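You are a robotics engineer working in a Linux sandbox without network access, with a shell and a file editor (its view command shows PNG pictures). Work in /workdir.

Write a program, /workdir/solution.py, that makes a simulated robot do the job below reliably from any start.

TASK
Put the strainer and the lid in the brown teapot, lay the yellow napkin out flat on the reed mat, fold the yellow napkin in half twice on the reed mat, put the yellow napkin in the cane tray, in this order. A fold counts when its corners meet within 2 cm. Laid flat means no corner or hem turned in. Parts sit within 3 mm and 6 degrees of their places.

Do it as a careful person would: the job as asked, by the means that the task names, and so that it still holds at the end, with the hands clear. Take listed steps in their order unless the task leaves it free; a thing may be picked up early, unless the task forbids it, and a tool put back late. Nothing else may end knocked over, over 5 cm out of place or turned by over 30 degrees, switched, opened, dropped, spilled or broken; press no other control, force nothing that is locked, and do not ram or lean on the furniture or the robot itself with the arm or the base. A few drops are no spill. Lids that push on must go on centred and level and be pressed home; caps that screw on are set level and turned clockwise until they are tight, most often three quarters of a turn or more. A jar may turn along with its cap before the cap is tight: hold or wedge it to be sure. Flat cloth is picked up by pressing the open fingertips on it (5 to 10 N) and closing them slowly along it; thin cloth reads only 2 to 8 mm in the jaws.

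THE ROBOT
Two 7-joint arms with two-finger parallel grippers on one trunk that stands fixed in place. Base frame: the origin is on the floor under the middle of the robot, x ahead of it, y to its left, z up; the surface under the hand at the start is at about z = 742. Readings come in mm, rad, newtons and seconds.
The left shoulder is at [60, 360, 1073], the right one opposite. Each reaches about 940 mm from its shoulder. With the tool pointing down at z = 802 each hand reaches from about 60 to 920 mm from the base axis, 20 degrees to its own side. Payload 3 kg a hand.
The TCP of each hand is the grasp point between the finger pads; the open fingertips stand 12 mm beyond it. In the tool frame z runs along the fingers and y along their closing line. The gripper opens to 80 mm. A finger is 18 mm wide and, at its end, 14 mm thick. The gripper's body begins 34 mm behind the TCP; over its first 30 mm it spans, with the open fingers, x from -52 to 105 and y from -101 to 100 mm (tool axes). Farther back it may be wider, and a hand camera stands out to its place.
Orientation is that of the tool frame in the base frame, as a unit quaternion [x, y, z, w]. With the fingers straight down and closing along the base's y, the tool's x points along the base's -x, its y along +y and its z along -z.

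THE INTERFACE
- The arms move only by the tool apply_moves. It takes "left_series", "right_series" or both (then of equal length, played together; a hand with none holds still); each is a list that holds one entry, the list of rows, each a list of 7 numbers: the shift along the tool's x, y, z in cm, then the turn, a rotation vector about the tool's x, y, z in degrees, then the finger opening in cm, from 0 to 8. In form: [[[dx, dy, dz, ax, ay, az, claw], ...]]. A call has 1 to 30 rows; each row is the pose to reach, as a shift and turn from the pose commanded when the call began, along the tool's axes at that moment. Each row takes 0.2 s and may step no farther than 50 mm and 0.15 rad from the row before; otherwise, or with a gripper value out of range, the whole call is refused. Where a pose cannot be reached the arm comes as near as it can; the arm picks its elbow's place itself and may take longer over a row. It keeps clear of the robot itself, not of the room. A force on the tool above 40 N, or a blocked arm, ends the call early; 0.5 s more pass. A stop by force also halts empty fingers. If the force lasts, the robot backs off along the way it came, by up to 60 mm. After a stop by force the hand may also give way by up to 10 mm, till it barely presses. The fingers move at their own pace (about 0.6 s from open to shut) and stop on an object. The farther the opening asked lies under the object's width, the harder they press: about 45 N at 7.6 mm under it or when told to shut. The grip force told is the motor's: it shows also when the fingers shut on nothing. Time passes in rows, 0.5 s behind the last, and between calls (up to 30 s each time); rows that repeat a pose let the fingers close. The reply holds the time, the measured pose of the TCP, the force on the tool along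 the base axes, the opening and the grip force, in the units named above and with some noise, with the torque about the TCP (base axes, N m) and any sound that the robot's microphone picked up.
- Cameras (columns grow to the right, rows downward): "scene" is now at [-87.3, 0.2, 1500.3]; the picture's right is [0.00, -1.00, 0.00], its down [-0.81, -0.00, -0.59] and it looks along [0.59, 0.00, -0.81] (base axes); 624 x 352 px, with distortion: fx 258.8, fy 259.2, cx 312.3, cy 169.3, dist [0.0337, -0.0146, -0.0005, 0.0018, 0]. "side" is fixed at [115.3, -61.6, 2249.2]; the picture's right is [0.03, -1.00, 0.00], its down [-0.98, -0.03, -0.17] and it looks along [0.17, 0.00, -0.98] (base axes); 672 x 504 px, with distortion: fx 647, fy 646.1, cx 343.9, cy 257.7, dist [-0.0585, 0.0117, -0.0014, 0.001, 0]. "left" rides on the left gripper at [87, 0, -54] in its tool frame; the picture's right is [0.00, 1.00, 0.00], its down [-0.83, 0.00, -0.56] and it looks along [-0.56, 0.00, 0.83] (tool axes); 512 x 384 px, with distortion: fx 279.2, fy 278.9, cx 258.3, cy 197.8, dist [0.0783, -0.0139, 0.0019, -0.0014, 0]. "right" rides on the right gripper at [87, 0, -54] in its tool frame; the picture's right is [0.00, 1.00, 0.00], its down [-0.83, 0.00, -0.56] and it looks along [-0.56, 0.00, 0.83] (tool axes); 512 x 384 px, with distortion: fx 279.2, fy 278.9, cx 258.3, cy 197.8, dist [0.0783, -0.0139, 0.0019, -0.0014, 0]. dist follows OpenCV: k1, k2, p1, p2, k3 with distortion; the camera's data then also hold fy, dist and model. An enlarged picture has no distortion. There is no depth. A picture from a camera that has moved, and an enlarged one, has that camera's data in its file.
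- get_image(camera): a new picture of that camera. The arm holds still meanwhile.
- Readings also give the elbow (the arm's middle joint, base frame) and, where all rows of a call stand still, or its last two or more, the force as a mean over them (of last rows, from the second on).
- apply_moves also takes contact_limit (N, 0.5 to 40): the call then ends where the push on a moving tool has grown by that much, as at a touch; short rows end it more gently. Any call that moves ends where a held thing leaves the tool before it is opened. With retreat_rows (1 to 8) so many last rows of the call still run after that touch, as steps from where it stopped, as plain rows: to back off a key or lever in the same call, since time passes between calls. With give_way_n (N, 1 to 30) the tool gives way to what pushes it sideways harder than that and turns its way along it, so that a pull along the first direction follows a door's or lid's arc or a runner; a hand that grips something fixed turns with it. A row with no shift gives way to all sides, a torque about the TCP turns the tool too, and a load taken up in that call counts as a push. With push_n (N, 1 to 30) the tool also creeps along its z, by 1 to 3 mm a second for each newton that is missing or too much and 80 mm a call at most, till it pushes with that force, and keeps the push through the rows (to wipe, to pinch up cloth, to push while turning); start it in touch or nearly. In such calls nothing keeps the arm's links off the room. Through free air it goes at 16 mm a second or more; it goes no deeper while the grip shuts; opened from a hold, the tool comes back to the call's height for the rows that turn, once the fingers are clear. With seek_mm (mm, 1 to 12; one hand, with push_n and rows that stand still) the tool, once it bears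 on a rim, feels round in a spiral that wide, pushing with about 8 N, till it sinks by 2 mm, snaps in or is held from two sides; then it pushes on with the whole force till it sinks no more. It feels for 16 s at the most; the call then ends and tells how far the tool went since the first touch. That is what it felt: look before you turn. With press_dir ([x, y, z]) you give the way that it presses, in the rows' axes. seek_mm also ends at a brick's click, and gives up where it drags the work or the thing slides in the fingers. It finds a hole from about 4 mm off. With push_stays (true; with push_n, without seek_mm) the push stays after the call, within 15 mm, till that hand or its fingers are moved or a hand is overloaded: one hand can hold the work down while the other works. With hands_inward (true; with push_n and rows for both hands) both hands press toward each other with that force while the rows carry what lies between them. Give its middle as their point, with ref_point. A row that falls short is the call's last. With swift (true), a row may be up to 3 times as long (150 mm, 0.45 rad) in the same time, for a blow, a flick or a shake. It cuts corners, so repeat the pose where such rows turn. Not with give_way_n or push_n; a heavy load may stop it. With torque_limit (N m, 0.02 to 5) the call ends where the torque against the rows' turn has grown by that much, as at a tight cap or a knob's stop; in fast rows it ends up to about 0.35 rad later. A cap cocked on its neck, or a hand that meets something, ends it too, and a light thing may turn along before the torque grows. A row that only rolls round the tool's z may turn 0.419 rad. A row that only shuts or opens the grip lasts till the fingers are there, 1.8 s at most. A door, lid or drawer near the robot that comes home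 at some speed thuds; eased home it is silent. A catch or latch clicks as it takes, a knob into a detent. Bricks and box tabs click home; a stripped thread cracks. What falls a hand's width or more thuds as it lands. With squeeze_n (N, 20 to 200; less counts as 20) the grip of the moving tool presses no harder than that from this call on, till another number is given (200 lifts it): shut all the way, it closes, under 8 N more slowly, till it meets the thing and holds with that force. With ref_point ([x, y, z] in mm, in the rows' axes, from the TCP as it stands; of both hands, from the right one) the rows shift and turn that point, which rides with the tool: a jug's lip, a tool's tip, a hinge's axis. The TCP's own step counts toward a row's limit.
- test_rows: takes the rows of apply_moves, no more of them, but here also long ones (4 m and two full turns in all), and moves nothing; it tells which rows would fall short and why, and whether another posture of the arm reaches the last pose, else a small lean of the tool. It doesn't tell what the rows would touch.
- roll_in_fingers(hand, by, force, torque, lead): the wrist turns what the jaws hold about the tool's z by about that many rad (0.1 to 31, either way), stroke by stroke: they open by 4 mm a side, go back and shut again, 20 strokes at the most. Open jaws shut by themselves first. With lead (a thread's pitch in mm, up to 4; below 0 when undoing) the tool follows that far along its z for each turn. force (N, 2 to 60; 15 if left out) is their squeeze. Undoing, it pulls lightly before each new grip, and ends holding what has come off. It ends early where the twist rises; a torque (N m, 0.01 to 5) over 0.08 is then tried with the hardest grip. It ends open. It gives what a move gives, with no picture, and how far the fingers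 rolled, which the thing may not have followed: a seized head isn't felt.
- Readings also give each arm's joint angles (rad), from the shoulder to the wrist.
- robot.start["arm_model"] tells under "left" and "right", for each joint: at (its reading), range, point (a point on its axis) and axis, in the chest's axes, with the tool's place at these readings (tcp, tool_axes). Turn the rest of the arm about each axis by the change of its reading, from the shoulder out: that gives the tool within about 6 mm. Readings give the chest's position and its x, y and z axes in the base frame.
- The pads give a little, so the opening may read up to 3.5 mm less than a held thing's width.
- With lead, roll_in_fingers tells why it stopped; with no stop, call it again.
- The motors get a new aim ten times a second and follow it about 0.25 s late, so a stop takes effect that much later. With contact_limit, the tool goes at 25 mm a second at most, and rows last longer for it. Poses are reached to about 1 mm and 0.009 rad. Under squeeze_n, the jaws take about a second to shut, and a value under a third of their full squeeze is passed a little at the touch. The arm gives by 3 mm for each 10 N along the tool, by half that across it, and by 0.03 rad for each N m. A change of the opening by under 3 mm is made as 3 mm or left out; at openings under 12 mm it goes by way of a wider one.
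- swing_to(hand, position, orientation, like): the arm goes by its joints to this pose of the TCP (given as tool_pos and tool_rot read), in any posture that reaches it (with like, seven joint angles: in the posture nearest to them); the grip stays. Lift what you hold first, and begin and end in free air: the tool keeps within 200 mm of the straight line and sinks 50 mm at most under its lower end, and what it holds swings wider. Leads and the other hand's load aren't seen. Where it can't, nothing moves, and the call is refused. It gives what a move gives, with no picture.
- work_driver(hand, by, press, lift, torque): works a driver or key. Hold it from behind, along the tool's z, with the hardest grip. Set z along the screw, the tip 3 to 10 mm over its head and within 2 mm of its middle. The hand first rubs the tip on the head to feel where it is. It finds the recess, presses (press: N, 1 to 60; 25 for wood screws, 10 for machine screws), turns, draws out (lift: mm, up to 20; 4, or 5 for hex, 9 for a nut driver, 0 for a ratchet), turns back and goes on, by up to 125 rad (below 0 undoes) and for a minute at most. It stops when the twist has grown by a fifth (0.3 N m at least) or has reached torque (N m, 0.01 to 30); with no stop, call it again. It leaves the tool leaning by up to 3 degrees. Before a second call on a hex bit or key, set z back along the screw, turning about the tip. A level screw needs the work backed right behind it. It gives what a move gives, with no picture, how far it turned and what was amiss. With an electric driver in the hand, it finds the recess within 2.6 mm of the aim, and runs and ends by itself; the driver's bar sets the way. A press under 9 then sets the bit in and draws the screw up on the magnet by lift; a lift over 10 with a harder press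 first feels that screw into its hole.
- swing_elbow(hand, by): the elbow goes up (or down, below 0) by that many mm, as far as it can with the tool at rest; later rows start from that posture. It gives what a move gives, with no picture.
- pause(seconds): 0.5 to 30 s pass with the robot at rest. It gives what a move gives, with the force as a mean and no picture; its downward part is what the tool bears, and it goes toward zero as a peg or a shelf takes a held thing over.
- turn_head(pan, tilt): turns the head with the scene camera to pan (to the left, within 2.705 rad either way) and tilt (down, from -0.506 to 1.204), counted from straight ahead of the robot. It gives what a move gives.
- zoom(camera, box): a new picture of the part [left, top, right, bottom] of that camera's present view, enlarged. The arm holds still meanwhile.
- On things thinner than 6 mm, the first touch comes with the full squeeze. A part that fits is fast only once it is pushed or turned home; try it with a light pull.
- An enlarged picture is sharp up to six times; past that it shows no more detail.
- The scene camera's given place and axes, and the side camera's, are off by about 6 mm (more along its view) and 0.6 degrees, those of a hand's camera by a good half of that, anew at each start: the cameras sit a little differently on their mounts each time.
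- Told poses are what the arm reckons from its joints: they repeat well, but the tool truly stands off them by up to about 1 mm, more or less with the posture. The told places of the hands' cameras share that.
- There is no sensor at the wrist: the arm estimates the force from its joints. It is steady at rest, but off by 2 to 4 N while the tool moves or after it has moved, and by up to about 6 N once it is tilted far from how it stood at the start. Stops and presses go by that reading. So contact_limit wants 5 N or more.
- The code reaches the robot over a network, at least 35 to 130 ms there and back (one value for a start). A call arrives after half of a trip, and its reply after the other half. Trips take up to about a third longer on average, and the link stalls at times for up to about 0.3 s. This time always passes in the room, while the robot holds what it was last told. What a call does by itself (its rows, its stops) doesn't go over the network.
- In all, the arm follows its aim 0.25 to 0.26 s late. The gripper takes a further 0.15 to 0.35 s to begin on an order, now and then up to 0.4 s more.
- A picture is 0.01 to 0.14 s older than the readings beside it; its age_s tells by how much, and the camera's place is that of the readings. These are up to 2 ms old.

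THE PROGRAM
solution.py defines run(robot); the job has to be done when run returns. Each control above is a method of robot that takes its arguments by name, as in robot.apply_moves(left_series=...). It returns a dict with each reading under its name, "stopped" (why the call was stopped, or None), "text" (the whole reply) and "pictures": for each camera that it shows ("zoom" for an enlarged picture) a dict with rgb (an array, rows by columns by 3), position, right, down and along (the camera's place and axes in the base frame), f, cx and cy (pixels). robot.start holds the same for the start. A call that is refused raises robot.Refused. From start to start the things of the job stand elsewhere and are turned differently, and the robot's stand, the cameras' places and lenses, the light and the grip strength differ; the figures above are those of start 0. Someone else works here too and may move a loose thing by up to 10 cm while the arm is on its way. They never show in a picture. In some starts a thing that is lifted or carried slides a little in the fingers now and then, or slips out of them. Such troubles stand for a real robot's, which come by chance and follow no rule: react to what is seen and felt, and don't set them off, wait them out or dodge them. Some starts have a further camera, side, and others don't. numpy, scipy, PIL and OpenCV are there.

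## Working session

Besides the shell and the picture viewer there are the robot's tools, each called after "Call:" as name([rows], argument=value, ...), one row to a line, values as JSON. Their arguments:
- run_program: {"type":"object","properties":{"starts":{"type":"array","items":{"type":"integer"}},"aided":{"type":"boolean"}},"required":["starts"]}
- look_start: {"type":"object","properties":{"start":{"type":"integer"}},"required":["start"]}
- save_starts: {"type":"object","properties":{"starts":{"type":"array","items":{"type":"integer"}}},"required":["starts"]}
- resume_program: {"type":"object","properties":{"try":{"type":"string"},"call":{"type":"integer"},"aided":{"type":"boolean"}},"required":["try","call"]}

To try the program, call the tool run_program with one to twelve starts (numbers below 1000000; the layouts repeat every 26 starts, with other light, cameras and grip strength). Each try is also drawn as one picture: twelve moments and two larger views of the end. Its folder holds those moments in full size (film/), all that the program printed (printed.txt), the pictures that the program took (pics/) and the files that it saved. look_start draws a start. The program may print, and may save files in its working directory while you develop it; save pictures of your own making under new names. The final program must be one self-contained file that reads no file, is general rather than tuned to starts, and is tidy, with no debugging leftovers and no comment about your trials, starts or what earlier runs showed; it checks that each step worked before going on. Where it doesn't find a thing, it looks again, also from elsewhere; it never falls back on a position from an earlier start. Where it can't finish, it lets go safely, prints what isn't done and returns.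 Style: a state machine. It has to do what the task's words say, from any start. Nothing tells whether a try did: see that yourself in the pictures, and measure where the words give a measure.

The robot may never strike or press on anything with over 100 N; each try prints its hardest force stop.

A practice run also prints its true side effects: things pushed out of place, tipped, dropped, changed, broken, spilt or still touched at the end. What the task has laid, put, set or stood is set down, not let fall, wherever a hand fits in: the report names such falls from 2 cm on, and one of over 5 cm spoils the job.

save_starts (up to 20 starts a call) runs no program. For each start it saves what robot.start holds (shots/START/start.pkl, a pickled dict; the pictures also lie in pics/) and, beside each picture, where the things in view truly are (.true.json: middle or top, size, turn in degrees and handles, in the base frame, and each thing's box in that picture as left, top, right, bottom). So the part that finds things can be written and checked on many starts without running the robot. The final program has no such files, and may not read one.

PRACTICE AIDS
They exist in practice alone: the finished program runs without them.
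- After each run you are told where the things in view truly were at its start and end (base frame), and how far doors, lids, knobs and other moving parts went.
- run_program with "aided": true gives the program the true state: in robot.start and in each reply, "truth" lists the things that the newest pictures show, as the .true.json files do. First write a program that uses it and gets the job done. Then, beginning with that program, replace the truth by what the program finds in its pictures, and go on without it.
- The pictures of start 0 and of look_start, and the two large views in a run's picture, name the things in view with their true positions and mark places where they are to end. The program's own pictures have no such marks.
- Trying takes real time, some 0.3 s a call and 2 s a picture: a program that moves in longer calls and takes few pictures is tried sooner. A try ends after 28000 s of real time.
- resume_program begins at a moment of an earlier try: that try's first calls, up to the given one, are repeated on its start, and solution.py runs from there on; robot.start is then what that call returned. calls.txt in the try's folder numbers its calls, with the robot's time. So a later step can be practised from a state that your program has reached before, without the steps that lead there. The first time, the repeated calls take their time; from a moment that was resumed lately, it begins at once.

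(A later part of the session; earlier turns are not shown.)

```bash
cd /workdir/dev; cat p_cloth.py
```

```text
# ---------------------------------------------------------------- laying the napkin out

CLOTH = 1.5               # mm that one layer stands over the surface
PINCH = 44.0              # opening from which the fingers gather one layer
# Where and how a hand stands on the cloth; out points to the corner that it gathers, if any.
Grip = namedtuple("Grip", "spot yaw tilt claw out", defaults=(PINCH, np.zeros(2)))
# An end of a stretch of edge to hang the napkin by: a "corner", a "tip" or a point of a "hem".
End = namedtuple("End", "point kind")
# The two hands in a line through the middle, this far apart, with the fingers tilted toward each other.
Pair = namedtuple("Pair", "middle angle span tilt")


class ClothWork:
    """What the hands do with cloth."""

    def see_napkin(self):
        for place in self.table.places(self.napkin_at):
            for _ in range(3):
                hand = self.eyes.go_over(at(place, MAT_Z))
                napkin = self.table.napkin_in(self.eyes.close_up(hand, at(place, MAT_Z), 250), place, 280)
                if not napkin.found:
                    break
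                place = self.napkin_at = napkin.middle
                if napkin.whole:
                    return napkin
        raise Stuck("the napkin was not found")

    def work_place(self):
        """The part of the mat that both hands reach best."""
        return np.clip([560.0, 0.0], self.table.mat - (50, 0), self.table.mat + 50)

    def tilt_to_reach(self, hand, spot, yaw, wanted=0):
        tilts = sorted(range(-40, 21, 2), key=lambda tilt: abs(tilt - wanted))
        return max(tilts, key=lambda tilt: min(self.arms.spare(hand, at(spot, 755), tool(yaw, tilt)), 0))

    def touch(self, grip, above=0.0):
        """The TCP with the fingertips that far above one layer of cloth."""
        return at(grip.spot, self.table.floor(grip.spot) + CLOTH + fingertip_drop(tool(grip.yaw, grip.tilt), 0) + above)

    def approach(self, grips):
        """The ways from free air down to just above the cloth."""
        gap = grips["left"].spot - grips["right"].spot if len(grips) == 2 else np.zeros(2)
        apart = at(unit(gap), 0) * np.clip(340 - np.linalg.norm(gap), 0, 200) / 2
        ways = {}
        for hand, grip in grips.items():
            rotation, high = tool(grip.yaw, grip.tilt), self.touch(grip, 135) + SIDE[hand] * apart
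            ways[hand] = [To(high, self.arms.leaned(hand, high, rotation), grip.claw),
                          To(self.touch(grip, 28), rotation), To(self.touch(grip, 4), step=12)]
        return ways

    def possible(self, ways):
        """True if the ways have room and the arms can go them."""
        return all(self.table.has_room(p, r) for poses in self.arms.trace(ways).values() for p, r, _ in poses) \
            and self.arms.clear(ways)

    def press(self, grips):
        """Presses the fingertips lightly on the cloth and tells at what heights they bear."""
        self.arms.move({h: [To(self.touch(grip, -2), step=3)] for h, grip in grips.items()})
        return {h: self.arms.pose(h)[0][2] for h in grips}

    def lift(self, ways, **options):
        """Slack cloth can feel as if it had left the fingers, so a stopped first lift is taken up again."""
        return self.arms.move(ways, **options) or self.arms.move(ways, **options)

    def pinch(self, grips):
        """Gathers the top layer at the grips and lifts it a little. True if every hand has cloth."""
        arms = self.arms
        if not arms.move(self.approach(grips)):
            return False
        z = self.press(grips)
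        arms.move({h: [To(at(g.spot, z[h] - 1.1), claw=0.0), To(at(g.spot - g.out * g.claw / 2, z[h] - 1.1), step=12)]
                   for h, g in grips.items()})
        arms.move({h: [To()] for h in grips})
        self.lift({h: [To(at(arms.aim[h][0], z[h] + 40), step=14)] for h in grips})
        return all(arms.opening(h) > 0.8 for h in grips)

    def put_down(self, hands):
        """Lowers whatever cloth the hands have and lets it go."""
        arms = self.arms
        hands = [h for h in hands if arms.claw[h] == 0]
        if hands:
            spots = {h: arms.aim[h][0][:2] for h in hands}
            arms.move({h: [To(at(p, self.table.floor(p) + 26 + 14 * self.table.in_tray(p, 30)), step=35)] for h, p in spots.items()})
            arms.move({h: [To(claw=PINCH), To()] for h in hands})
            self.napkin_at = np.mean(list(spots.values()), 0)

    def pair_stop(self, pair, above, claw=0.0, step=35.0):
        """A stop for both hands with the fingertips that far above what the cloth lies on."""
        stops = {}
        for hand in HANDS:
            spot = pair.middle + SIDE[hand] * along(pair.angle) * pair.span / 2
            z = self.table.floor(spot) + above
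            rotation = self.arms.leaned(hand, at(spot, z + FINGERTIP), tool(pair.angle + 90 + 90 * SIDE[hand], pair.tilt))
            stops[hand] = To(at(spot, z + fingertip_drop(rotation, claw)), rotation, claw, step)
        return stops

    def pair_approach(self, pair, claw):
        """The stops from free air down to just above the cloth."""
        return [self.pair_stop(pair._replace(span=340), 125, claw, 45), self.pair_stop(pair, 80, claw, 45),
                self.pair_stop(pair, 32, claw), self.pair_stop(pair, 6, claw, 14)]

    @staticmethod
    def joined(stops):
        return {hand: [stop[hand] for stop in stops] for hand in HANDS}

    def pair_way(self, pair, middle, angle, count):
        """The pair on its way to another middle and angle."""
        return [pair._replace(middle=v[:2], angle=v[2]) for v in np.linspace([*pair.middle, pair.angle], [*middle, angle], count)]

    def slide_ways(self, middle, angle, by, turn_by, step):
        """The ways to slide the napkin under both hands, pressed on it about that middle; None if there are none."""
        for span, tilt in ((215, 0), (175, 8), (135, 14)):
            pair = Pair(middle + along(angle) * (215 - span) / 2 * (turn_by == 0), angle, span, tilt)
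            pairs = self.pair_way(pair, pair.middle + by, angle + turn_by, 3 + int(abs(turn_by) / 15))
            stops = self.pair_approach(pair, 14.0) + [self.pair_stop(pair, CLOTH - 1.3, 14.0, 3)]
            stops += [self.pair_stop(p, CLOTH - 1.3, 14.0, step) for p in pairs[1:]] + [self.pair_stop(pairs[-1], 30, 14.0, 15)]
            if self.possible(self.joined(stops)):
                return self.joined(stops)
        return None

    def slide(self, middle, angle, by, turn_by=0.0, step=14.0):
        ways = self.slide_ways(middle, angle, by, turn_by, step)
        if ways is None or not self.arms.move(ways):
            return False
        self.napkin_at = self.napkin_at + by
        return True


class SpreadStates(ClothWork):
    """The napkin is hung by one point or by a stretch of its edge and drawn out onto the mat."""

    def spread(self):
        self.undo("lay the napkin out flat")
        self.napkin = self.see_napkin()
        return self.smooth if self.napkin.area > 0.84 * NAPKIN ** 2 else self.choose_hanging

    def choose_hanging(self):
        self.count("spreading the napkin", 30)
        napkin = self.napkin
        self.cures[:] = 0
        self.stalls = 0 if napkin.area > self.widest + 2500 else self.stalls + 1
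        self.widest = max(self.widest, napkin.area)
        if self.held and self.stalls < 4 or napkin.area > 0.45 * NAPKIN ** 2 and self.stalls == 0:
            for _, first, second in sorted(self.stretches(napkin), key=lambda found: -found[0])[:7]:
                for grips, ways, ends in self.lay_plans(napkin, first, second):
                    if self.possible({h: way + ways[h] for h, way in self.approach(grips).items()}):
                        self.plan = grips, ways, ends
                        return self.lay
        self.stalls, self.widest = 0, 0.0
        return self.drag

    def drag(self):
        """Hangs the napkin by one corner and draws it out lengthwise, so that further corners show."""
        arms, napkin, table = self.arms, self.napkin, self.table
        corners = [c for c in napkin.corners if c.checked > 0.04 and not self.was_held(c.tip)]
        tips = sorted(napkin.edge[napkin.tips()], key=lambda p: -dist(p, napkin.middle) + self.chance.normal(0, 12))
        spots = [(c.tip, c.inward) for c in sorted(corners, key=lambda c: -c.checked)] + [(p, napkin.inward(p)) for p in tips]
        for tip, inward in spots:
            spot = tip + 28 * inward
            hand = HANDS[int(arms.spare("left", at(spot, 755), tool(0)) < -30)]
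            start = np.array([min(self.work_place()[0], 600), max(table.mat[1] - 150, -230 if hand == "left" else -500)])
            path = [at(start + (0, y), z) for y, z in ((0, 1140), (110, 1070), (260, 900), (370, 790), (430, 761))]
            yaw, last = min(((heading(inward) + 90 + k, k) for k in (0, 180)), key=lambda y: max(
                abs(arms.roll(hand, spot, y[0])), abs(arms.roll(hand, path[0], y[1])), abs(arms.roll(hand, path[-1], y[1]))))
            grip = Grip(spot, yaw, self.tilt_to_reach(hand, spot, yaw))
            if not table.has_room(self.touch(grip), tool(yaw, grip.tilt)):
                continue
            aside = self.eyes.parked(other(hand), max((spot, path[0], path[-1]), key=lambda p: -SIDE[hand] * p[1]))
            arms.travel({hand: self.approach({hand: grip})[hand][0], other(hand): aside})
            way = [To(p, arms.leaned(hand, p, tool(y))) for p, y in zip([at(spot, 980)] + path, [yaw] + 5 * [last])]
            laid = self.pinch({hand: grip}) and arms.move({hand: way[:2]}, rest=2) and arms.move({hand: way[2:]})
            self.put_down([hand])
            if laid:
                self.napkin_at, self.held = start + (0, 240), [start + (0, 440)]
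            return self.spread
        raise Stuck("the napkin lies where no hand can take it")

    def was_held(self, point):
        return any(dist(point, held) < 60 for held in self.held)

    def stretches(self, napkin):
        """Stretches of edge to hang the napkin by, with the cloth to their left, as (merit, end, end)."""
        edge, count, hems = napkin.edge, len(napkin.edge), napkin.hems()
        corners = [c for c in napkin.corners if c.checked > 0.045]
        ends = [End(c.tip, "corner") for c in corners]
        ends += [End(p, "tip") for p in edge[napkin.tips()] if all(dist(p, c.tip) > 30 for c in corners)]
        pairs = [(a, b) for a in ends for b in ends if 185 < dist(a.point, b.point) < 335]
        for corner in corners:
            for leg, order in zip(corner.legs, (1, -1)):
                if len(leg) > 140:
                    pairs.append((End(corner.tip, "corner"), End(leg[np.clip(len(leg) - 30, 130, 235)], "hem"))[::order])
        for a, b in pairs:
            length, off = dist(a.point, b.point), (edge - a.point) @ across(unit(b.point - a.point))
            i, j = (np.linalg.norm(edge - end.point, axis=1).argmin() for end in (a, b))
            between = (i + np.arange((j - i) % count)) % count
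            if off[between].min() < -28 or off.max() < 70 or len(between) > 1.5 * length:
                continue
            held = sum(self.was_held(end.point) for end in (a, b))
            merit = 170 * hems[between].mean() + sum({"corner": 55, "hem": 35, "tip": 0}[end.kind] for end in (a, b))
            merit += -0.45 * abs(length - 285) + off.min().clip(-60) + 0.1 * off.max() + (0, 10, -200)[held]
            yield merit + self.chance.normal(0, 1 + 18 * self.stalls), a, b

    def lay_plans(self, napkin, first, second):
        """The ways to take this stretch with both hands and lay it, the handiest first."""
        direction = unit(second.point - first.point)
        inward, spots = across(direction), []
        for end, toward in ((first, direction), (second, -direction)):
            spots.append((end.point + {"corner": 21 * (toward + inward), "hem": 16 * inward,
                                       "tip": 24 * napkin.inward(end.point)}[end.kind], end.kind, -unit(toward + inward)))
        options = []
        for left, right in (spots, spots[::-1]):
            angle = 90 + wrap(heading(left[0] - right[0]) - 90)
            far = np.sign(inward @ along(angle - 90))
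            for wanted in (0, 14) if dist(left[0], right[0]) > 200 else (14, 20):
                grips = {}
                for hand, (spot, kind, out) in zip(HANDS, (left, right)):
                    yaw = angle - 90 - SIDE[hand] * (90 + 45 * far * (kind != "hem"))
                    grips[hand] = Grip(spot, yaw, self.tilt_to_reach(hand, spot, yaw, wanted), PINCH, out * (kind == "corner"))
                if abs(angle - 90) < 112:
                    options.append((abs(angle - 90) + wanted, grips, far, wanted))
        for _, grips, far, wanted in sorted(options, key=lambda option: option[0]):
            yield (grips, *self.lay_ways(grips, far, wanted))

    def lay_ways(self, grips, far, tilt):
        """From the grips up to the hang and down onto the mat; far tells on which side the cloth trails."""
        left, right = (grips[h].spot - grips[h].out * PINCH / 2 for h in HANDS)
        angle, span, place = 90 + wrap(heading(left - right) - 90), dist(left, right), self.work_place()
        depth = 35.0 if any(g.out.any() for g in grips.values()) else 18.0
        hang, x_end = MAT_Z + NAPKIN - depth, place[0] - far * (NAPKIN / 2 - depth)
        x_start = np.clip(place[0] + 220 * far, 310, 810)
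        turns = np.linspace([*(left + right) / 2, MAT_Z + 160, angle], [x_start, place[1], MAT_Z + 345, 90], 5)
        stops = [(v[:3], v[3], 49.0) for v in turns] + [(np.array([x, place[1], z]), 90, step) for x, z, step in (
            (x_start, hang + 22, 20), (x_start - 90 * far, hang - 40, 38), (x_end + 110 * far, MAT_Z + 90, 38),
            (x_end + 40 * far, MAT_Z + 30, 38))]
        ways, ends = {}, {}
        for hand, grip in grips.items():
            yaw, spot = grip.yaw - angle + 90, np.array([x_end, place[1] + SIDE[hand] * span / 2])
            ends[hand] = end = Grip(spot, yaw, self.tilt_to_reach(hand, spot, yaw, tilt), PINCH, turn(UP, 90 - angle)[:2, :2] @ grip.out)
            points = [(middle + SIDE[hand] * at(along(a), 0) * span / 2, a, step) for middle, a, step in stops]
            ways[hand] = [To(p, self.arms.leaned(hand, p, tool(a - 90 + yaw, tilt)), step=step) for p, a, step in points]
            ways[hand].append(To(self.touch(end, 3), tool(yaw, end.tilt), step=15))
        return ways, ends

    def lay(self):
        arms, (grips, ways, ends) = self.arms, self.plan
        self.held = [grip.spot for grip in grips.values()]
        if not (self.pinch(grips) and arms.move(ways)):
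            self.put_down(HANDS)
            return self.spread
        z = self.press(ends)
        arms.move({h: [To(at(g.spot, z[h] - (0.8 if g.out.any() else -3)), claw=PINCH + 8),
                       To(at(g.spot + g.out * (PINCH / 2 + 4), z[h] - (0.8 if g.out.any() else -3)), step=9)] for h, g in ends.items()})
        self.napkin_at, self.held = self.work_place(), [g.spot + 30 * g.out for g in ends.values()]
        return self.spread

    def smooth(self):
        """Works on the worst corner or hem until the napkin lies flat, well within the mat."""
        self.count("smoothing the napkin", 40)
        napkin = self.napkin
        self.quad, flaws = napkin.square()[0], napkin.flaws()
        self.worst = int(np.argmax([flaw.size for flaw in flaws]))
        self.flaw = flaws[self.worst]
        astray = not self.table.on_mat(self.quad, -4).all() or dist(napkin.middle, self.work_place()) > 70
        if self.flaw.size > self.tries["smoothing the napkin"] / 3:
            cures = (self.iron, self.comb) if self.worst % 2 and self.flaw.size < 6 else (self.comb, self.iron)
            cure = (*cures, *cures, self.lay_again)[self.cures[self.worst]]
            return self.centre if astray and cure == self.iron else cure
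        if astray:
            return self.centre
        self.done("lay the napkin out flat")
        sheared = abs(dist(*self.quad[::2]) - dist(*self.quad[1::2])) > 5 + 2 * self.tries["squaring the napkin"]
        return self.square_up if sheared else self.fold_once

    def square_up(self):
        """Stretches the shorter diagonal, a little too far, since the cloth springs back."""
        self.count("squaring the napkin", 12)
        left, right = min((self.quad[[2, 0]], self.quad[[3, 1]]), key=lambda ends: dist(*ends))
        pair = Pair((left + right) / 2, heading(left - right) % 360, dist(left, right) - 80, 0)
        wide = pair._replace(span=(dist(*self.quad[::2]) + dist(*self.quad[1::2])) / 2 - 80 + 10)
        ways = self.joined(self.pair_approach(pair, 14.0) + [self.pair_stop(p, -1, 14.0, 3) for p in (pair, wide)]
                           + [self.pair_stop(wide, 30, 14.0, 10)])
        if self.possible(ways):
            self.arms.move(ways)
        return self.spread

    def lay_again(self):
        """Has the napkin hung by the corners that lie well."""
        self.held, self.stalls, self.widest = [self.flaw.point] * 2, 0, 0.0
        return self.choose_hanging

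    def crosswise(self):
        """The heading of the line from the napkin's right side to its left."""
        return heading(self.quad[2:].sum(0) - self.quad[:2].sum(0))

    def centre(self):
        """Draws the napkin by its leading end to where it is worked on."""
        middle, angle = self.quad.mean(0), self.crosswise()
        by, forward = self.work_place() - middle, along(angle - 90)
        drawn = self.slide(middle + 85 * forward * (unit(by) @ forward), angle, by) or self.slide(middle, 90.0, by)
        return self.spread if drawn else self.lay_again

    def comb(self):
        """Slides the flawed end past the mat's edge, to be drawn back over it, which opens what is tucked under."""
        flaw, middle, angle = self.flaw, self.quad.mean(0), self.crosswise()
        sign = np.sign(flaw.outward[0])
        edge = self.table.mat[0] + sign * (MAT_HALF + 32 + min(flaw.size, 45))
        by = np.array([edge - flaw.point[0], self.work_place()[1] - middle[1]])
        if abs(flaw.outward[0]) < 0.4 or not self.slide(middle + 25 * sign * along(angle - 90), angle, by, step=25):
            return self.turn_round
        self.quad = self.quad + by
        self.cures[self.worst] += 1
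        self.arms.travel({h: To(self.arms.raised(h, SAFE_HEIGHT)) for h in HANDS})
        return self.centre

    def turn_round(self):
        """Turns the napkin a quarter, so that the flaw comes to the near end."""
        middle, quarter = self.quad.mean(0), int(np.sign(self.flaw.outward[1]))
        by = 90 * quarter + 90 - self.crosswise()
        if self.flaw.outward[0] > -0.4 and any(
                self.slide(middle, angle - by / 2, self.work_place() - middle, by) for angle in (90, 105, 75)):
            self.cures = np.roll(self.cures, 2 * quarter)
        else:
            self.cures[self.worst] += 1
        return self.spread

    def iron(self):
        """One hand holds the napkin down while the other strokes the flaw outward."""
        arms, (point, direction, _) = self.arms, self.flaw
        start = point - direction * min(2 * dist(point, self.napkin.nearest(point)) + 55, 130)
        end, angle = point + 18 * direction, heading(direction)
        inward = unit(self.napkin.middle - start - 60 * direction)
        for hand, distance in product(HANDS[::1 if direction[1] > 0 else -1], (175, 200) if self.worst % 2 else (185, 230, 270)):
            anchor = start + distance * inward
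            grips = {hand: Grip(start, angle + 180, min(self.tilt_to_reach(hand, p, angle + 180) for p in (start, end)), 0.0),
                     other(hand): Grip(anchor, angle, self.tilt_to_reach(other(hand), anchor, angle))}
            ways = self.approach(grips)
            finish = {hand: [To(self.touch(grips[hand]._replace(spot=end)))], other(hand): []}
            if self.possible({h: ways[h] + finish[h] for h in HANDS}):
                if arms.move(ways):
                    z = self.press(grips)[hand] + 0.3
                    arms.move({other(hand): [To(self.touch(grips[other(hand)], -4.5))],
                               hand: [To(at(start, z + 1)), To(at(start, z)), To(at(end, z), step=14), To(at(end, z + 25), claw=14.0)]})
                break
        self.cures[self.worst] += 1
        return self.spread
```

```bash
cd /workdir/dev; cat p_fold.py p_job.py
```

```text
# ---------------------------------------------------------------- folding and stowing the napkin

# While the hanging halves are laid: mm drawn along, and the height over that at which their ends touch.
DRAW_OUT = ((0, 25), (40, 12), (130, -6), (190, -28), (235, -62))
DRAW_LENGTH = 275.0
FIRM = 4.0                # mm that the fingertips are aimed under the mat's top, so that both bear on the cloth
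PLEAT = 34.0              # opening from which a crease is gathered; wider ones give a blunt pleat
SCOOP = 22.0              # mm of the packet's edge that are taken between the fingers


class FoldStates(ClothWork):
    """Each fold is pinched up along its crease, so that the halves hang together, and drawn out flat."""

    def crease(self, quad, inset, tilt):
        """The hands at the middles of the quad's right side (its first) and left side (its third)."""
        middles = quad[2:].mean(0), quad[:2].mean(0)
        leftward = unit(middles[0] - middles[1])
        left, right = (middle + (self.napkin.nearest(middle) - middle) @ leftward * leftward for middle in middles)
        return Pair((left + right) / 2, heading(leftward), dist(left, right) - 2 * inset, tilt)

    def fold_stops(self, pair, angle, sign, place):
        """The stops down to the crease, those from there to where it is laid, and those away from it."""
        drop = NAPKIN / 2 - PLEAT / 2 + 2
        direction = -sign * across(along(angle))
        end = pair._replace(middle=place + direction * (drop - NAPKIN / 4), angle=angle)
        start = end.middle - DRAW_LENGTH * direction
        over = [self.pair_stop(p, drop + 25, step=30) for p in self.pair_way(pair, start, angle, 7)]
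        over += 4 * over[-1:] + [self.pair_stop(end._replace(middle=start + s * direction), drop + z, step=28) for s, z in DRAW_OUT]
        over += [self.pair_stop(end._replace(middle=end.middle - 13 * direction), 25, step=22), self.pair_stop(end, 8, step=12)]
        away = [self.pair_stop(end, 8, 24.0)] * 2 + [self.pair_stop(end, 70, 24.0, 20)]
        return self.pair_approach(pair, PLEAT), over, away, direction

    def awkwardness(self, stops):
        """How near the stops come to the limits of the arms or to the teapot."""
        cost = 0.0
        for stop in stops:
            for hand, (position, rotation, *_) in stop.items():
                spare = self.arms.spare(hand, position, rotation)
                cost += max(40 - spare, 0) + 0.4 * max(spare - 290, 0) + 200 * (1 - abs(rotation[2, 2]))
                cost += 5 * max(165 - dist(position[:2], self.table.pot), 0)
        return cost / len(stops)

    def places_on_mat(self, half):
        """Middles at which a thing that reaches this far along x and y lies well within the mat."""
        room = np.minimum(MAT_HALF - 14 - np.asarray(half), 70)
        return [self.table.mat + room * (x, y) for x in (-1, 0, 1) for y in (-0.3, 0.4, 1)]

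    def fold(self, options):
        """Folds by the first of the options that the arms can do. True once the fold is laid."""
        arms = self.arms
        for pair, angle, sign, place in options:
            down, over, away, direction = self.fold_stops(pair, angle, sign, place)
            if self.possible(self.joined(down + over + away)):
                break
        else:
            raise Stuck("the arms cannot reach to fold the napkin")
        if not (arms.move(self.joined(down)) and self.gather(pair) and arms.move(self.joined(over))):
            self.put_down(HANDS)
            return False
        arms.move(self.joined(away))
        self.napkin_at, self.crease_side = place, direction
        self.folds += 1
        return True

    def gather(self, pair):
        """Pinches up the crease with both hands. True if both have a sharp pleat."""
        self.arms.move(self.joined([self.pair_stop(pair, -FIRM, claw, 2.5) for claw in (PLEAT, *np.linspace(PLEAT, 0, 7), 0, 0)]))
        self.lift(self.joined([self.pair_stop(pair, 5, step=3)] * 2 + [self.pair_stop(pair, 25, step=8)]), rest=2)
        return all(1 < self.arms.opening(hand) < 40 for hand in HANDS)

    def fold_once(self):
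        """The first crease is laid slantwise, so that the arms have room side by side at the second."""
        self.count("folding the napkin", 10)
        pair, self.folds = self.crease(self.quad, 23, 0), 0
        options = [(pair, angle, sign, place) for angle in (35, 145) for sign in (1, -1) for place in self.places_on_mat((162, 144))]
        options.sort(key=lambda o: self.awkwardness(self.fold_stops(*o)[1][4:])
                     + self.awkwardness([self.pair_stop(Pair(o[3], (o[1] + 90) % 180, 106, 18), 0)]))
        return self.check_fold if self.fold(options[:12]) else self.spread

    def fold_again(self):
        self.count("folding the napkin", 10)
        quad = self.napkin.quad()
        quad = max((np.roll(quad, k, 0) for k in range(4)), key=lambda q: q[1, 0] - q[0, 0] if dist(q[0], q[1]) > 220 else -np.inf)
        pairs = [self.crease(quad, 20, tilt) for tilt in (18, 26)]
        options = [(pair, laid, sign, place) for pair in pairs
                   for laid in (90, pair.angle) for sign in (1, -1) for place in self.places_on_mat((80, 80))]
        options.sort(key=lambda o: self.awkwardness(self.fold_stops(*o)[1][4:]) + 30 * (o[1] != 90))
        self.fold(options[:6] + [o for o in options[6:] if o[0].tilt > 18][:10])
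        return self.check_fold

    def lies_folded(self, napkin):
        """True if the outline is the rectangle that the folds so far should leave."""
        _, short, long = napkin.box()
        size = np.linalg.norm([short, long], axis=1)
        return bool((np.abs(size - (NAPKIN / 2, NAPKIN / self.folds)) < 19).all()) and napkin.area > 0.85 * size.prod()

    def check_fold(self):
        self.napkin = self.see_napkin()
        if not self.lies_folded(self.napkin):
            return self.start_over
        if self.folds == 1:
            return self.fold_again
        self.done("fold the napkin in half twice")
        self.table.find_tray()
        return self.stow

    def start_over(self):
        self.count("folding the napkin afresh", 3)
        self.held, self.stalls, self.widest = [], 0, 0.0
        self.tries["smoothing the napkin"] = 0
        return self.spread

    def stow(self):
        """Takes the packet by its last crease and tows it, its open end trailing, over the rim into the tray."""
        self.count("stowing the napkin", 6)
        arms, table, hand = self.arms, self.table, "right"
        middle, *sides = self.napkin.box()
        side = max(sides, key=lambda s: abs(unit(s) @ self.crease_side))
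        outward, direction = unit(side) * np.sign(side @ self.crease_side), along(table.tray_yaw - 90)
        edge = self.napkin.nearest(middle + outward * np.linalg.norm(side) / 2)
        end = table.tray - 50 * along(table.tray_yaw) + (NAPKIN / 4 - SCOOP + 8) * direction
        swing = wrap(heading(direction) - heading(outward))
        yaw = min((heading(outward) + 90, heading(outward) - 90),
                  key=lambda y: max(abs(arms.roll(hand, edge, y)), abs(arms.roll(hand, end, y + swing))))
        if not self.scoop(hand, edge, outward, yaw):
            return self.check_fold
        knots = np.array([edge - SCOOP * outward, edge + 10 * outward + 30 * direction, end - 290 * direction, end - 230 * direction])
        way = []
        for share in np.linspace(0, 1, 9)[1:]:
            point = at(np.array([1, 3, 3, 1]) * share ** np.arange(4) * (1 - share) ** np.arange(3, -1, -1) @ knots, MAT_Z + FINGERTIP + 40)
            way.append(To(point, arms.leaned(hand, point, tool(yaw + swing * min(1.4 * share, 1))), step=20))
        way += [To(at(end - s * direction, z + FINGERTIP), step=step) for s, z, step in (
            (170, MAT_Z + 62, 20), (90, MAT_Z + 62, 20), (15, TRAY_Z + 28, 18), (0, TRAY_Z + 9, 8))]
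        if not arms.move({hand: way}):
            self.put_down([hand])
            return self.check_fold
        arms.move({hand: [To(claw=24.0), To(), To(at(end, TRAY_Z + 50), step=10), To(at(end, SAFE_HEIGHT), step=25)]})
        self.napkin_at = end - 48 * direction
        return self.check_stowed

    def scoop(self, hand, edge, outward, yaw):
        """One finger pins the packet down while the other sweeps its folded edge up against it."""
        arms, claw = self.arms, 2 * SCOOP
        rotation = turn(at(across(outward), 0), 4) @ arms.leaned(hand, at(edge, 760), tool(yaw))
        z = MAT_Z + fingertip_drop(rotation, claw) - 2
        arms.travel({hand: To(at(edge, SAFE_HEIGHT), rotation, claw), other(hand): self.eyes.parked(other(hand), edge)})
        arms.move({hand: [To(at(edge, z + 30)), To(at(edge, z + 10), step=12), To(at(edge, z), step=3)]
                   + [To(at(edge - (SCOOP - c / 2) * outward, z), claw=c) for c in np.linspace(claw, 0, 8)[1:]] + 2 * [To()]})
        self.lift({hand: [To(at(edge - SCOOP * outward, z + 30), step=10)]}, rest=1)
        if arms.opening(hand) > 1:
            return True
        self.put_down([hand])
        return False

    def check_stowed(self):
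        napkin = self.see_napkin()
        if not (self.lies_folded(napkin) and self.table.in_tray(napkin.edge, 3).all()):
            return self.start_over
        self.done("put the napkin in the tray")
        return None


# ---------------------------------------------------------------- the job

class Job(TeapotStates, SpreadStates, FoldStates):
    """Each state is a method that does one step and returns the next state, or None at the end."""

    STEPS = ("put the strainer in the teapot", "put the lid on the teapot", "lay the napkin out flat",
             "fold the napkin in half twice", "put the napkin in the tray")

    def __init__(self, robot):
        self.arms = Arms(robot)
        self.eyes = Eyes(self.arms)
        self.table = Table(self.arms, self.eyes)
        self.chance = np.random.default_rng(0)
        self.tries, self.steps_done = Counter(), 0
        self.part, self.spot, self.foot, self.hand, self.clutter = STRAINER, None, None, None, {}
        self.napkin, self.napkin_at, self.plan = None, None, None
        self.held, self.stalls, self.widest = [], 0, 0.0
        self.quad, self.flaw, self.worst, self.cures = None, None, 0, np.zeros(8, int)
        self.folds, self.crease_side = 0, None

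    def count(self, what, limit):
        self.tries[what] += 1
        if self.tries[what] > limit:
            raise Stuck(f"{what} did not work")

    def done(self, step):
        self.steps_done = self.STEPS.index(step) + 1

    def undo(self, step):
        self.steps_done = self.STEPS.index(step)

    def survey(self):
        self.table.find_mat()
        self.table.find_tray()
        return self.find_part

    def withdraw(self):
        """Sets down what a hand may still have and takes both hands away."""
        for hand in HANDS:
            if self.arms.claw[hand] == 0:
                if self.arms.opening(hand) > 0.8:
                    self.arms.move({hand: [To(at(self.arms.aim[hand][0], MAT_Z + 20), step=5)]}, contact_limit=5)
                self.arms.move({hand: [To(claw=80.0), To()]})
        self.arms.travel({hand: self.eyes.parked(hand, (0, 0)) for hand in HANDS})

    def work(self):
        state = self.survey
        try:
            while state:
                state = state()
        except (Stuck, self.arms.robot.Refused) as trouble:
            print(f"Stopped: {trouble}.")
        self.withdraw()
        left = self.STEPS[self.steps_done:]
        print("Not done: " + "; ".join(left) + "." if left else "All steps are done.")


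def run(robot):
    Job(robot).work()
```

```bash
cd /workdir/dev; cat p_shapes.py p_outline.py
```

```text
# ---------------------------------------------------------------- seeing rigid things

# A level edge: points about its middle, their outward normals, and a shade that rises across it.
Shape = namedtuple("Shape", "points normals shade")


def blueness(rgb):
    return (rgb[..., 2] - rgb[..., 0]) / (rgb.mean() + 10)


def brightness(rgb):
    return np.sqrt(rgb.mean(-1) / (rgb.mean() + 10))


def darkness(rgb):
    return -3 * brightness(rgb)


def not_brown(rgb):
    light = np.log(rgb + 8)
    return 2 * (light[..., 1] - light[..., 0])


def circle(radius, shade):
    normals = along(np.arange(0, 360, 4.0)).T
    return Shape(radius * normals, normals, shade)


def rectangle(size, shade):
    normals = along(np.repeat([0, 90, 180, 270], 40)).T
    slide = np.tile(np.linspace(-0.85, 0.85, 40), 4)[:, None] * normals[:, ::-1]
    return Shape((normals + slide) * size / 2, normals, shade)


def turned(shape, yaw):
    rotation = turn(UP, yaw)[:2, :2]
    return Shape(shape.points @ rotation.T, shape.normals @ rotation.T, shape.shade)


def match(plan, shape):
    """For each place in the plan, the share of the shape's edge that is seen when it is put there."""
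    slope = np.array(np.gradient(cv2.GaussianBlur(shape.shade(plan.rgb), (0, 0), 1.0)))
    slope *= cv2.erode(plan.seen.astype(np.uint8), np.ones((5, 5))) / (np.linalg.norm(slope, axis=0) + 0.04)
    cells = np.round(shape.points / plan.scale).astype(int)
    half = np.abs(cells).max()
    kernels = np.zeros((2, 2 * half + 1, 2 * half + 1), np.float32)
    for kernel, part in zip(kernels, shape.normals.T):
        np.add.at(kernel, tuple((cells + half).T), part / len(cells))
    return sum(cv2.filter2D(s, -1, k, borderType=cv2.BORDER_CONSTANT) for s, k in zip(slope, kernels))


def best_place(plan, score):
    return plan.points(np.unravel_index(score.argmax(), score.shape)[::-1]), float(score.max())


def edge_pixels(view, shape, middle, reach):
    """Where the shade rises most within reach of each point of the shape: the pixels and whose they are."""
    steps = np.linspace(-reach, reach, 41)
    probes = middle[:2] + shape.points[:, None] + steps[:, None] * shape.normals[:, None]
    uv = view.pixels(np.dstack([probes, np.full(probes.shape[:2], middle[2])])).astype(np.float32)
    rise = gaussian_filter1d(cv2.remap(shape.shade(view.rgb), uv[..., 0], uv[..., 1], cv2.INTER_LINEAR), 2.0, order=1)
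    rise *= ((uv > 1) & (uv < view.size - 2)).all((1, 2))[:, None]
    top = rise.max(1)
    index = np.flatnonzero((top > 0.3 * np.percentile(top, 85)) & (top > 0) & (np.abs(rise.argmax(1) - 20) < 18))
    weight = np.maximum(rise[index] - 0.7 * top[index, None], 0) * (np.abs(np.arange(41) - rise[index].argmax(1)[:, None]) < 7)
    return (uv[index] * weight[..., None]).sum(1) / weight.sum(1)[:, None], index


def edge_misses(view, pixels, shape, index, middle):
    return ((view.on_plane(pixels, middle[2]) - middle[:2] - shape.points[index]) * shape.normals[index]).sum(1)


def fit_circle(view, shape, middle, give):
    """The circle's middle, its height free by about give mm, and the share of its edge that fits."""
    guess = middle = np.array(middle, float)
    for reach in (5.0, 2.5):
        pixels, index = edge_pixels(view, shape, middle, reach)
        if len(index) < 12:
            return middle, 0.0
        fit = least_squares(lambda m: np.r_[edge_misses(view, pixels, shape, index, m), (m[2] - guess[2]) / give],
                            middle, loss="cauchy", f_scale=0.5)
        middle = fit.x
    return middle, float((np.abs(fit.fun[:-1]) < 0.8).sum() / len(shape.points))


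def find_rectangle(view, shape, near, half, yaws):
    """The middle and yaw of the rectangle, and the share of its edge that is seen."""
    plan = Plan(view, near, half, near[2], 5.0)
    (middle, share), yaw = max(((best_place(plan, match(plan, turned(shape, yaw))), yaw) for yaw in yaws),
                               key=lambda found: found[0][1])
    return at(middle, near[2]), yaw, share


def calibrate(views, shape, middle, yaw):
    """Fits the mat's place and the mounting errors of both hand cameras to the mat's edges in all views."""
    likely = np.r_[np.tile([2.5, 2.5, 4.5, 0.22, 0.22, 0.22], 2), np.full(3 * len(views), 0.6)]

    def mounts(x):
        return {"left": x[3:9], "right": x[9:15]}

    def corrected(x):
        return [view.remounted(mounts(x)[hand] + np.r_[sway, 0, 0, 0])
                for (hand, view), sway in zip(views, x[15:].reshape(-1, 3))]

    def misses(x):
        return np.concatenate([edge_misses(view, pixels, turned(shape, x[2]), index, at(x, middle[2])) / 1.5
                               for view, (pixels, index) in zip(corrected(x), edges) if len(index)])

    x = np.r_[middle[:2], yaw, np.zeros(len(likely))]
    for reach in (22.0, 7.0):
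        edges = [edge_pixels(view, turned(shape, x[2]), at(x, middle[2]), reach) for view in corrected(x)]
        x = least_squares(lambda v: np.r_[np.arctan(misses(v)), v[3:] / likely], x).x
    return x[:2], mounts(x), float(np.mean(np.abs(misses(x)) < 0.7))


# ---------------------------------------------------------------- seeing the napkin

NAPKIN = 290.0
HEM_INSET = 28.0          # mm between a hem and the check line beside it
# Where the edge should be, the way out from there, and about how many mm it is turned in or bunched.
Flaw = namedtuple("Flaw", "point outward size")


def tint(rgb):
    """Red over green and green over blue, as logarithms: shading drops out of both."""
    light = np.log(rgb + 4)
    return light[..., :2] - light[..., 1:]


def disc(radius):
    return cv2.getStructuringElement(cv2.MORPH_ELLIPSE, (2 * int(radius) + 1,) * 2)


def line_through(points):
    """A point of the line that fits best, and its direction from the first point to the last."""
    middle = points.mean(0)
    direction = np.linalg.svd(points - middle, full_matrices=False)[2][0]
    return middle, direction * np.sign(direction @ (points[-1] - points[0]))


def crossing(one, other):
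    (p, d), (q, e) = one, other
    return p + d * ((q - p) @ across(e)) / (d @ across(e))


class Corner:
    """A tip of the outline with the two stretches of edge that leave it, one point a millimetre."""

    def __init__(self, tip, legs, directions, checked):
        self.tip, self.legs, self.directions, self.checked = tip, legs, directions, checked
        self.inward = unit(directions[0] + directions[1])


class Outline:
    """The napkin in a plan: its edge (one point a millimetre, anticlockwise), check lines and corners."""

    def __init__(self, plan, on_cane):
        self.plan = plan
        red, yellow = np.moveaxis(cv2.GaussianBlur(tint(plan.rgb), (0, 0), 0.7), -1, 0)
        pure = ((yellow > np.where(on_cane, 0.66, 0.56)) & (red > 0.03) & (red < 0.25) & plan.seen).astype(np.uint8)
        pure = cv2.morphologyEx(pure, cv2.MORPH_OPEN, disc(2 / plan.scale))
        cloth = np.where(on_cane, yellow > 0.58, (yellow + 2 * red > 0.55) & (yellow > 0.22))
        cloth &= plan.seen & (cv2.dilate(pure, disc(9 / plan.scale)) > 0)
        cloth = cv2.morphologyEx(cloth.astype(np.uint8), cv2.MORPH_CLOSE, disc(2 / plan.scale))
        rims = cv2.findContours(cloth, cv2.RETR_EXTERNAL, cv2.CHAIN_APPROX_NONE)[0]
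        rim = max(rims, key=cv2.contourArea, default=None)
        self.area = 0.0 if rim is None else cv2.contourArea(rim) * plan.scale ** 2
        self.found = self.area > 3000
        if not self.found:
            return
        self.mask = cv2.drawContours(np.zeros_like(cloth), [rim], -1, 1, -1)
        self.whole = bool(cv2.erode(plan.seen.astype(np.uint8), disc(3), borderValue=0)[self.mask > 0].all())
        self.middle = plan.points(np.argwhere(self.mask)[:, ::-1]).mean(0)
        self.lines = ((red - np.median(red[self.mask > 0])) * cv2.erode(self.mask, disc(2))).astype(np.float32)
        edge = gaussian_filter1d(plan.points(rim[:, 0]), 1.5, axis=0, mode="wrap")
        if cv2.contourArea(edge.astype(np.float32), True) < 0:
            edge = edge[::-1]
        edge = np.r_[edge, edge[:1]]
        walked = np.r_[0, np.cumsum(np.linalg.norm(np.diff(edge, axis=0), axis=1))]
        self.edge = np.stack([np.interp(np.arange(int(walked[-1])), walked, c) for c in edge.T], -1)
        self.corners = self.find_corners()

    def sample(self, image, points):
        uv = self.plan.pixels(points).astype(np.float32).reshape(-1, np.shape(points)[-2], 2)
        return cv2.remap(image, uv[..., 0], uv[..., 1], cv2.INTER_LINEAR).reshape(np.shape(points)[:-1])

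    def bends(self, reach):
        """The turn of the edge at each point, in degrees; positive where it juts out."""
        ahead, behind = np.roll(self.edge, -reach, 0) - self.edge, self.edge - np.roll(self.edge, reach, 0)
        return wrap(np.degrees(np.arctan2(ahead[:, 1], ahead[:, 0]) - np.arctan2(behind[:, 1], behind[:, 0])))

    def line_beside(self, start, direction, inward, length):
        """How plainly a check line runs beside this stretch of edge, as it does beside a hem."""
        steps, depths = np.arange(5.0, length, 2), np.arange(10, 46)
        best, inset = 0.0, 0
        for slant in np.linspace(-0.12, 0.12, 5):
            deep = depths[:, None] + slant * (steps - steps.mean())
            strips = [self.sample(self.lines, start + steps[:, None] * direction + (deep + shift)[..., None] * inward)
                      for shift in (-7, 0, 7)]
            crest = np.percentile(strips[1], 25, axis=1) - np.maximum(*(np.median(s, axis=1) for s in strips[::2]))
            if crest.max() > best:
                best, inset = crest.max(), depths[crest.argmax()]
        return best * np.interp(abs(inset - HEM_INSET), (5, 12), (1, 0))

    def find_corners(self):
        count, sharp, gentle = len(self.edge), self.bends(16), np.abs(self.bends(18))
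        corners = []
        for i in np.flatnonzero((sharp > 45) & (sharp >= maximum_filter1d(sharp, 31, mode="wrap"))):
            legs, lines = [], []
            for sign in (1, -1):
                index = (i + sign * np.arange(min(300, count // 2))) % count
                kink = gentle[index] * (np.arange(len(index)) > 26)
                first = int(np.argmax(kink > 24)) if (kink > 24).any() else len(index) - 1
                legs.append(self.edge[index[:first + int(np.argmax(kink[first:first + 22])) + 1]])
                lines.append(line_through(legs[-1][5:45]))
            directions = [line[1] for line in lines]
            square = abs(directions[0] @ directions[1]) < 0.35
            tip = crossing(*lines) if square else self.edge[i]
            checked = min(self.line_beside(tip, directions[k], directions[1 - k], min(len(legs[k]), 55)) for k in (0, 1))
            corners.append(Corner(tip, legs, directions, checked if square and dist(tip, self.edge[i]) < 10 else 0.0))
        return corners

    def tips(self):
        """The places on the edge where it juts out."""
        bends = self.bends(30)
        return np.flatnonzero((bends > 22) & (bends >= maximum_filter1d(bends, 41, mode="wrap")))

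    def hems(self):
        """For each point of the edge, whether it runs straight with a check line beside it."""
        count, straight = len(self.edge), np.abs(self.bends(24)) < 28
        plain = np.zeros(count, bool)
        for i in np.flatnonzero(straight)[::8]:
            index = np.arange(i - 22, i + 23) % count
            middle, direction = line_through(self.edge[index])
            plain[index] |= self.line_beside(middle - 25 * direction, direction, across(direction), 46) > 0.045
        return plain

    def box(self):
        """The middle of the smallest rectangle round it, and its short and long side as vectors."""
        points = cv2.boxPoints(cv2.minAreaRect(self.edge.astype(np.float32))).astype(float)
        return (points.mean(0), *sorted([points[1] - points[0], points[2] - points[1]], key=np.linalg.norm))

    def quad(self):
        """The four corners that the sides point to, anticlockwise, whatever became of the tips."""
        box = cv2.boxPoints(cv2.minAreaRect(self.edge.astype(np.float32))).astype(float)
        box = box[np.argsort([heading(p - self.middle) for p in box])]
        for _ in range(3):
            sides = []
            for a, b in zip(box, np.roll(box, -1, 0)):
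                direction = unit(b - a)
                share, off = (self.edge - a) @ direction / dist(a, b), (self.edge - a) @ across(direction)
                near = (np.abs(share - 0.5) < 0.33) & (np.abs(off) < 45)
                sides.append(line_through(self.edge[near][np.argsort(share[near])]) if near.sum() > 20 else (a, direction))
            box = np.array([crossing(sides[k - 1], sides[k]) for k in range(4)])
        return box

    def square(self):
        """The corners (near right, far right, far left, near left) and whether each lies out with both hems."""
        quad = self.quad()
        quad, out = np.roll(quad, -int(np.argmin(quad.sum(1))), 0), np.zeros(4, bool)
        for k, point in enumerate(quad):
            for corner in self.corners:
                if corner.checked > 0.055 and dist(corner.tip, point) < 30:
                    quad[k], out[k] = corner.tip, dist(corner.tip, self.nearest(corner.tip)) < 5.5
        return quad, out

    def flaws(self):
        """What is amiss at each corner and along each hem, in turn round the napkin."""
        quad, out = self.square()
        sides = np.roll(quad, -1, 0) - quad
        lengths = np.linalg.norm(sides, axis=1)
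        flaws = []
        for k, corner in enumerate(quad):
            size = 0.6 * max(NAPKIN - 9 - min(lengths[k], lengths[k - 1]), 0) + 0.02 * (NAPKIN - dist(corner, self.middle))
            size += 0 if out[k] else 10 + dist(corner, self.nearest(corner))
            flaws.append(Flaw(corner, unit(corner - self.middle), size - 2))
            share, depth = (self.edge - corner) @ sides[k] / lengths[k] ** 2, (self.edge - corner) @ across(sides[k]) / lengths[k]
            deepest = np.argmax(np.where((np.abs(share - 0.5) < 0.42) & (depth < 60), depth, -np.inf))
            flaws.append(Flaw(corner + share[deepest] * sides[k], -unit(across(sides[k])), 0.7 * (depth[deepest] - 13)))
        return flaws

    def inward(self, tip):
        return unit(self.edge[np.linalg.norm(self.edge - tip, axis=1) < 40].mean(0) - tip)

    def nearest(self, point):
        return self.edge[np.argmin(np.linalg.norm(self.edge - point, axis=1))]
```

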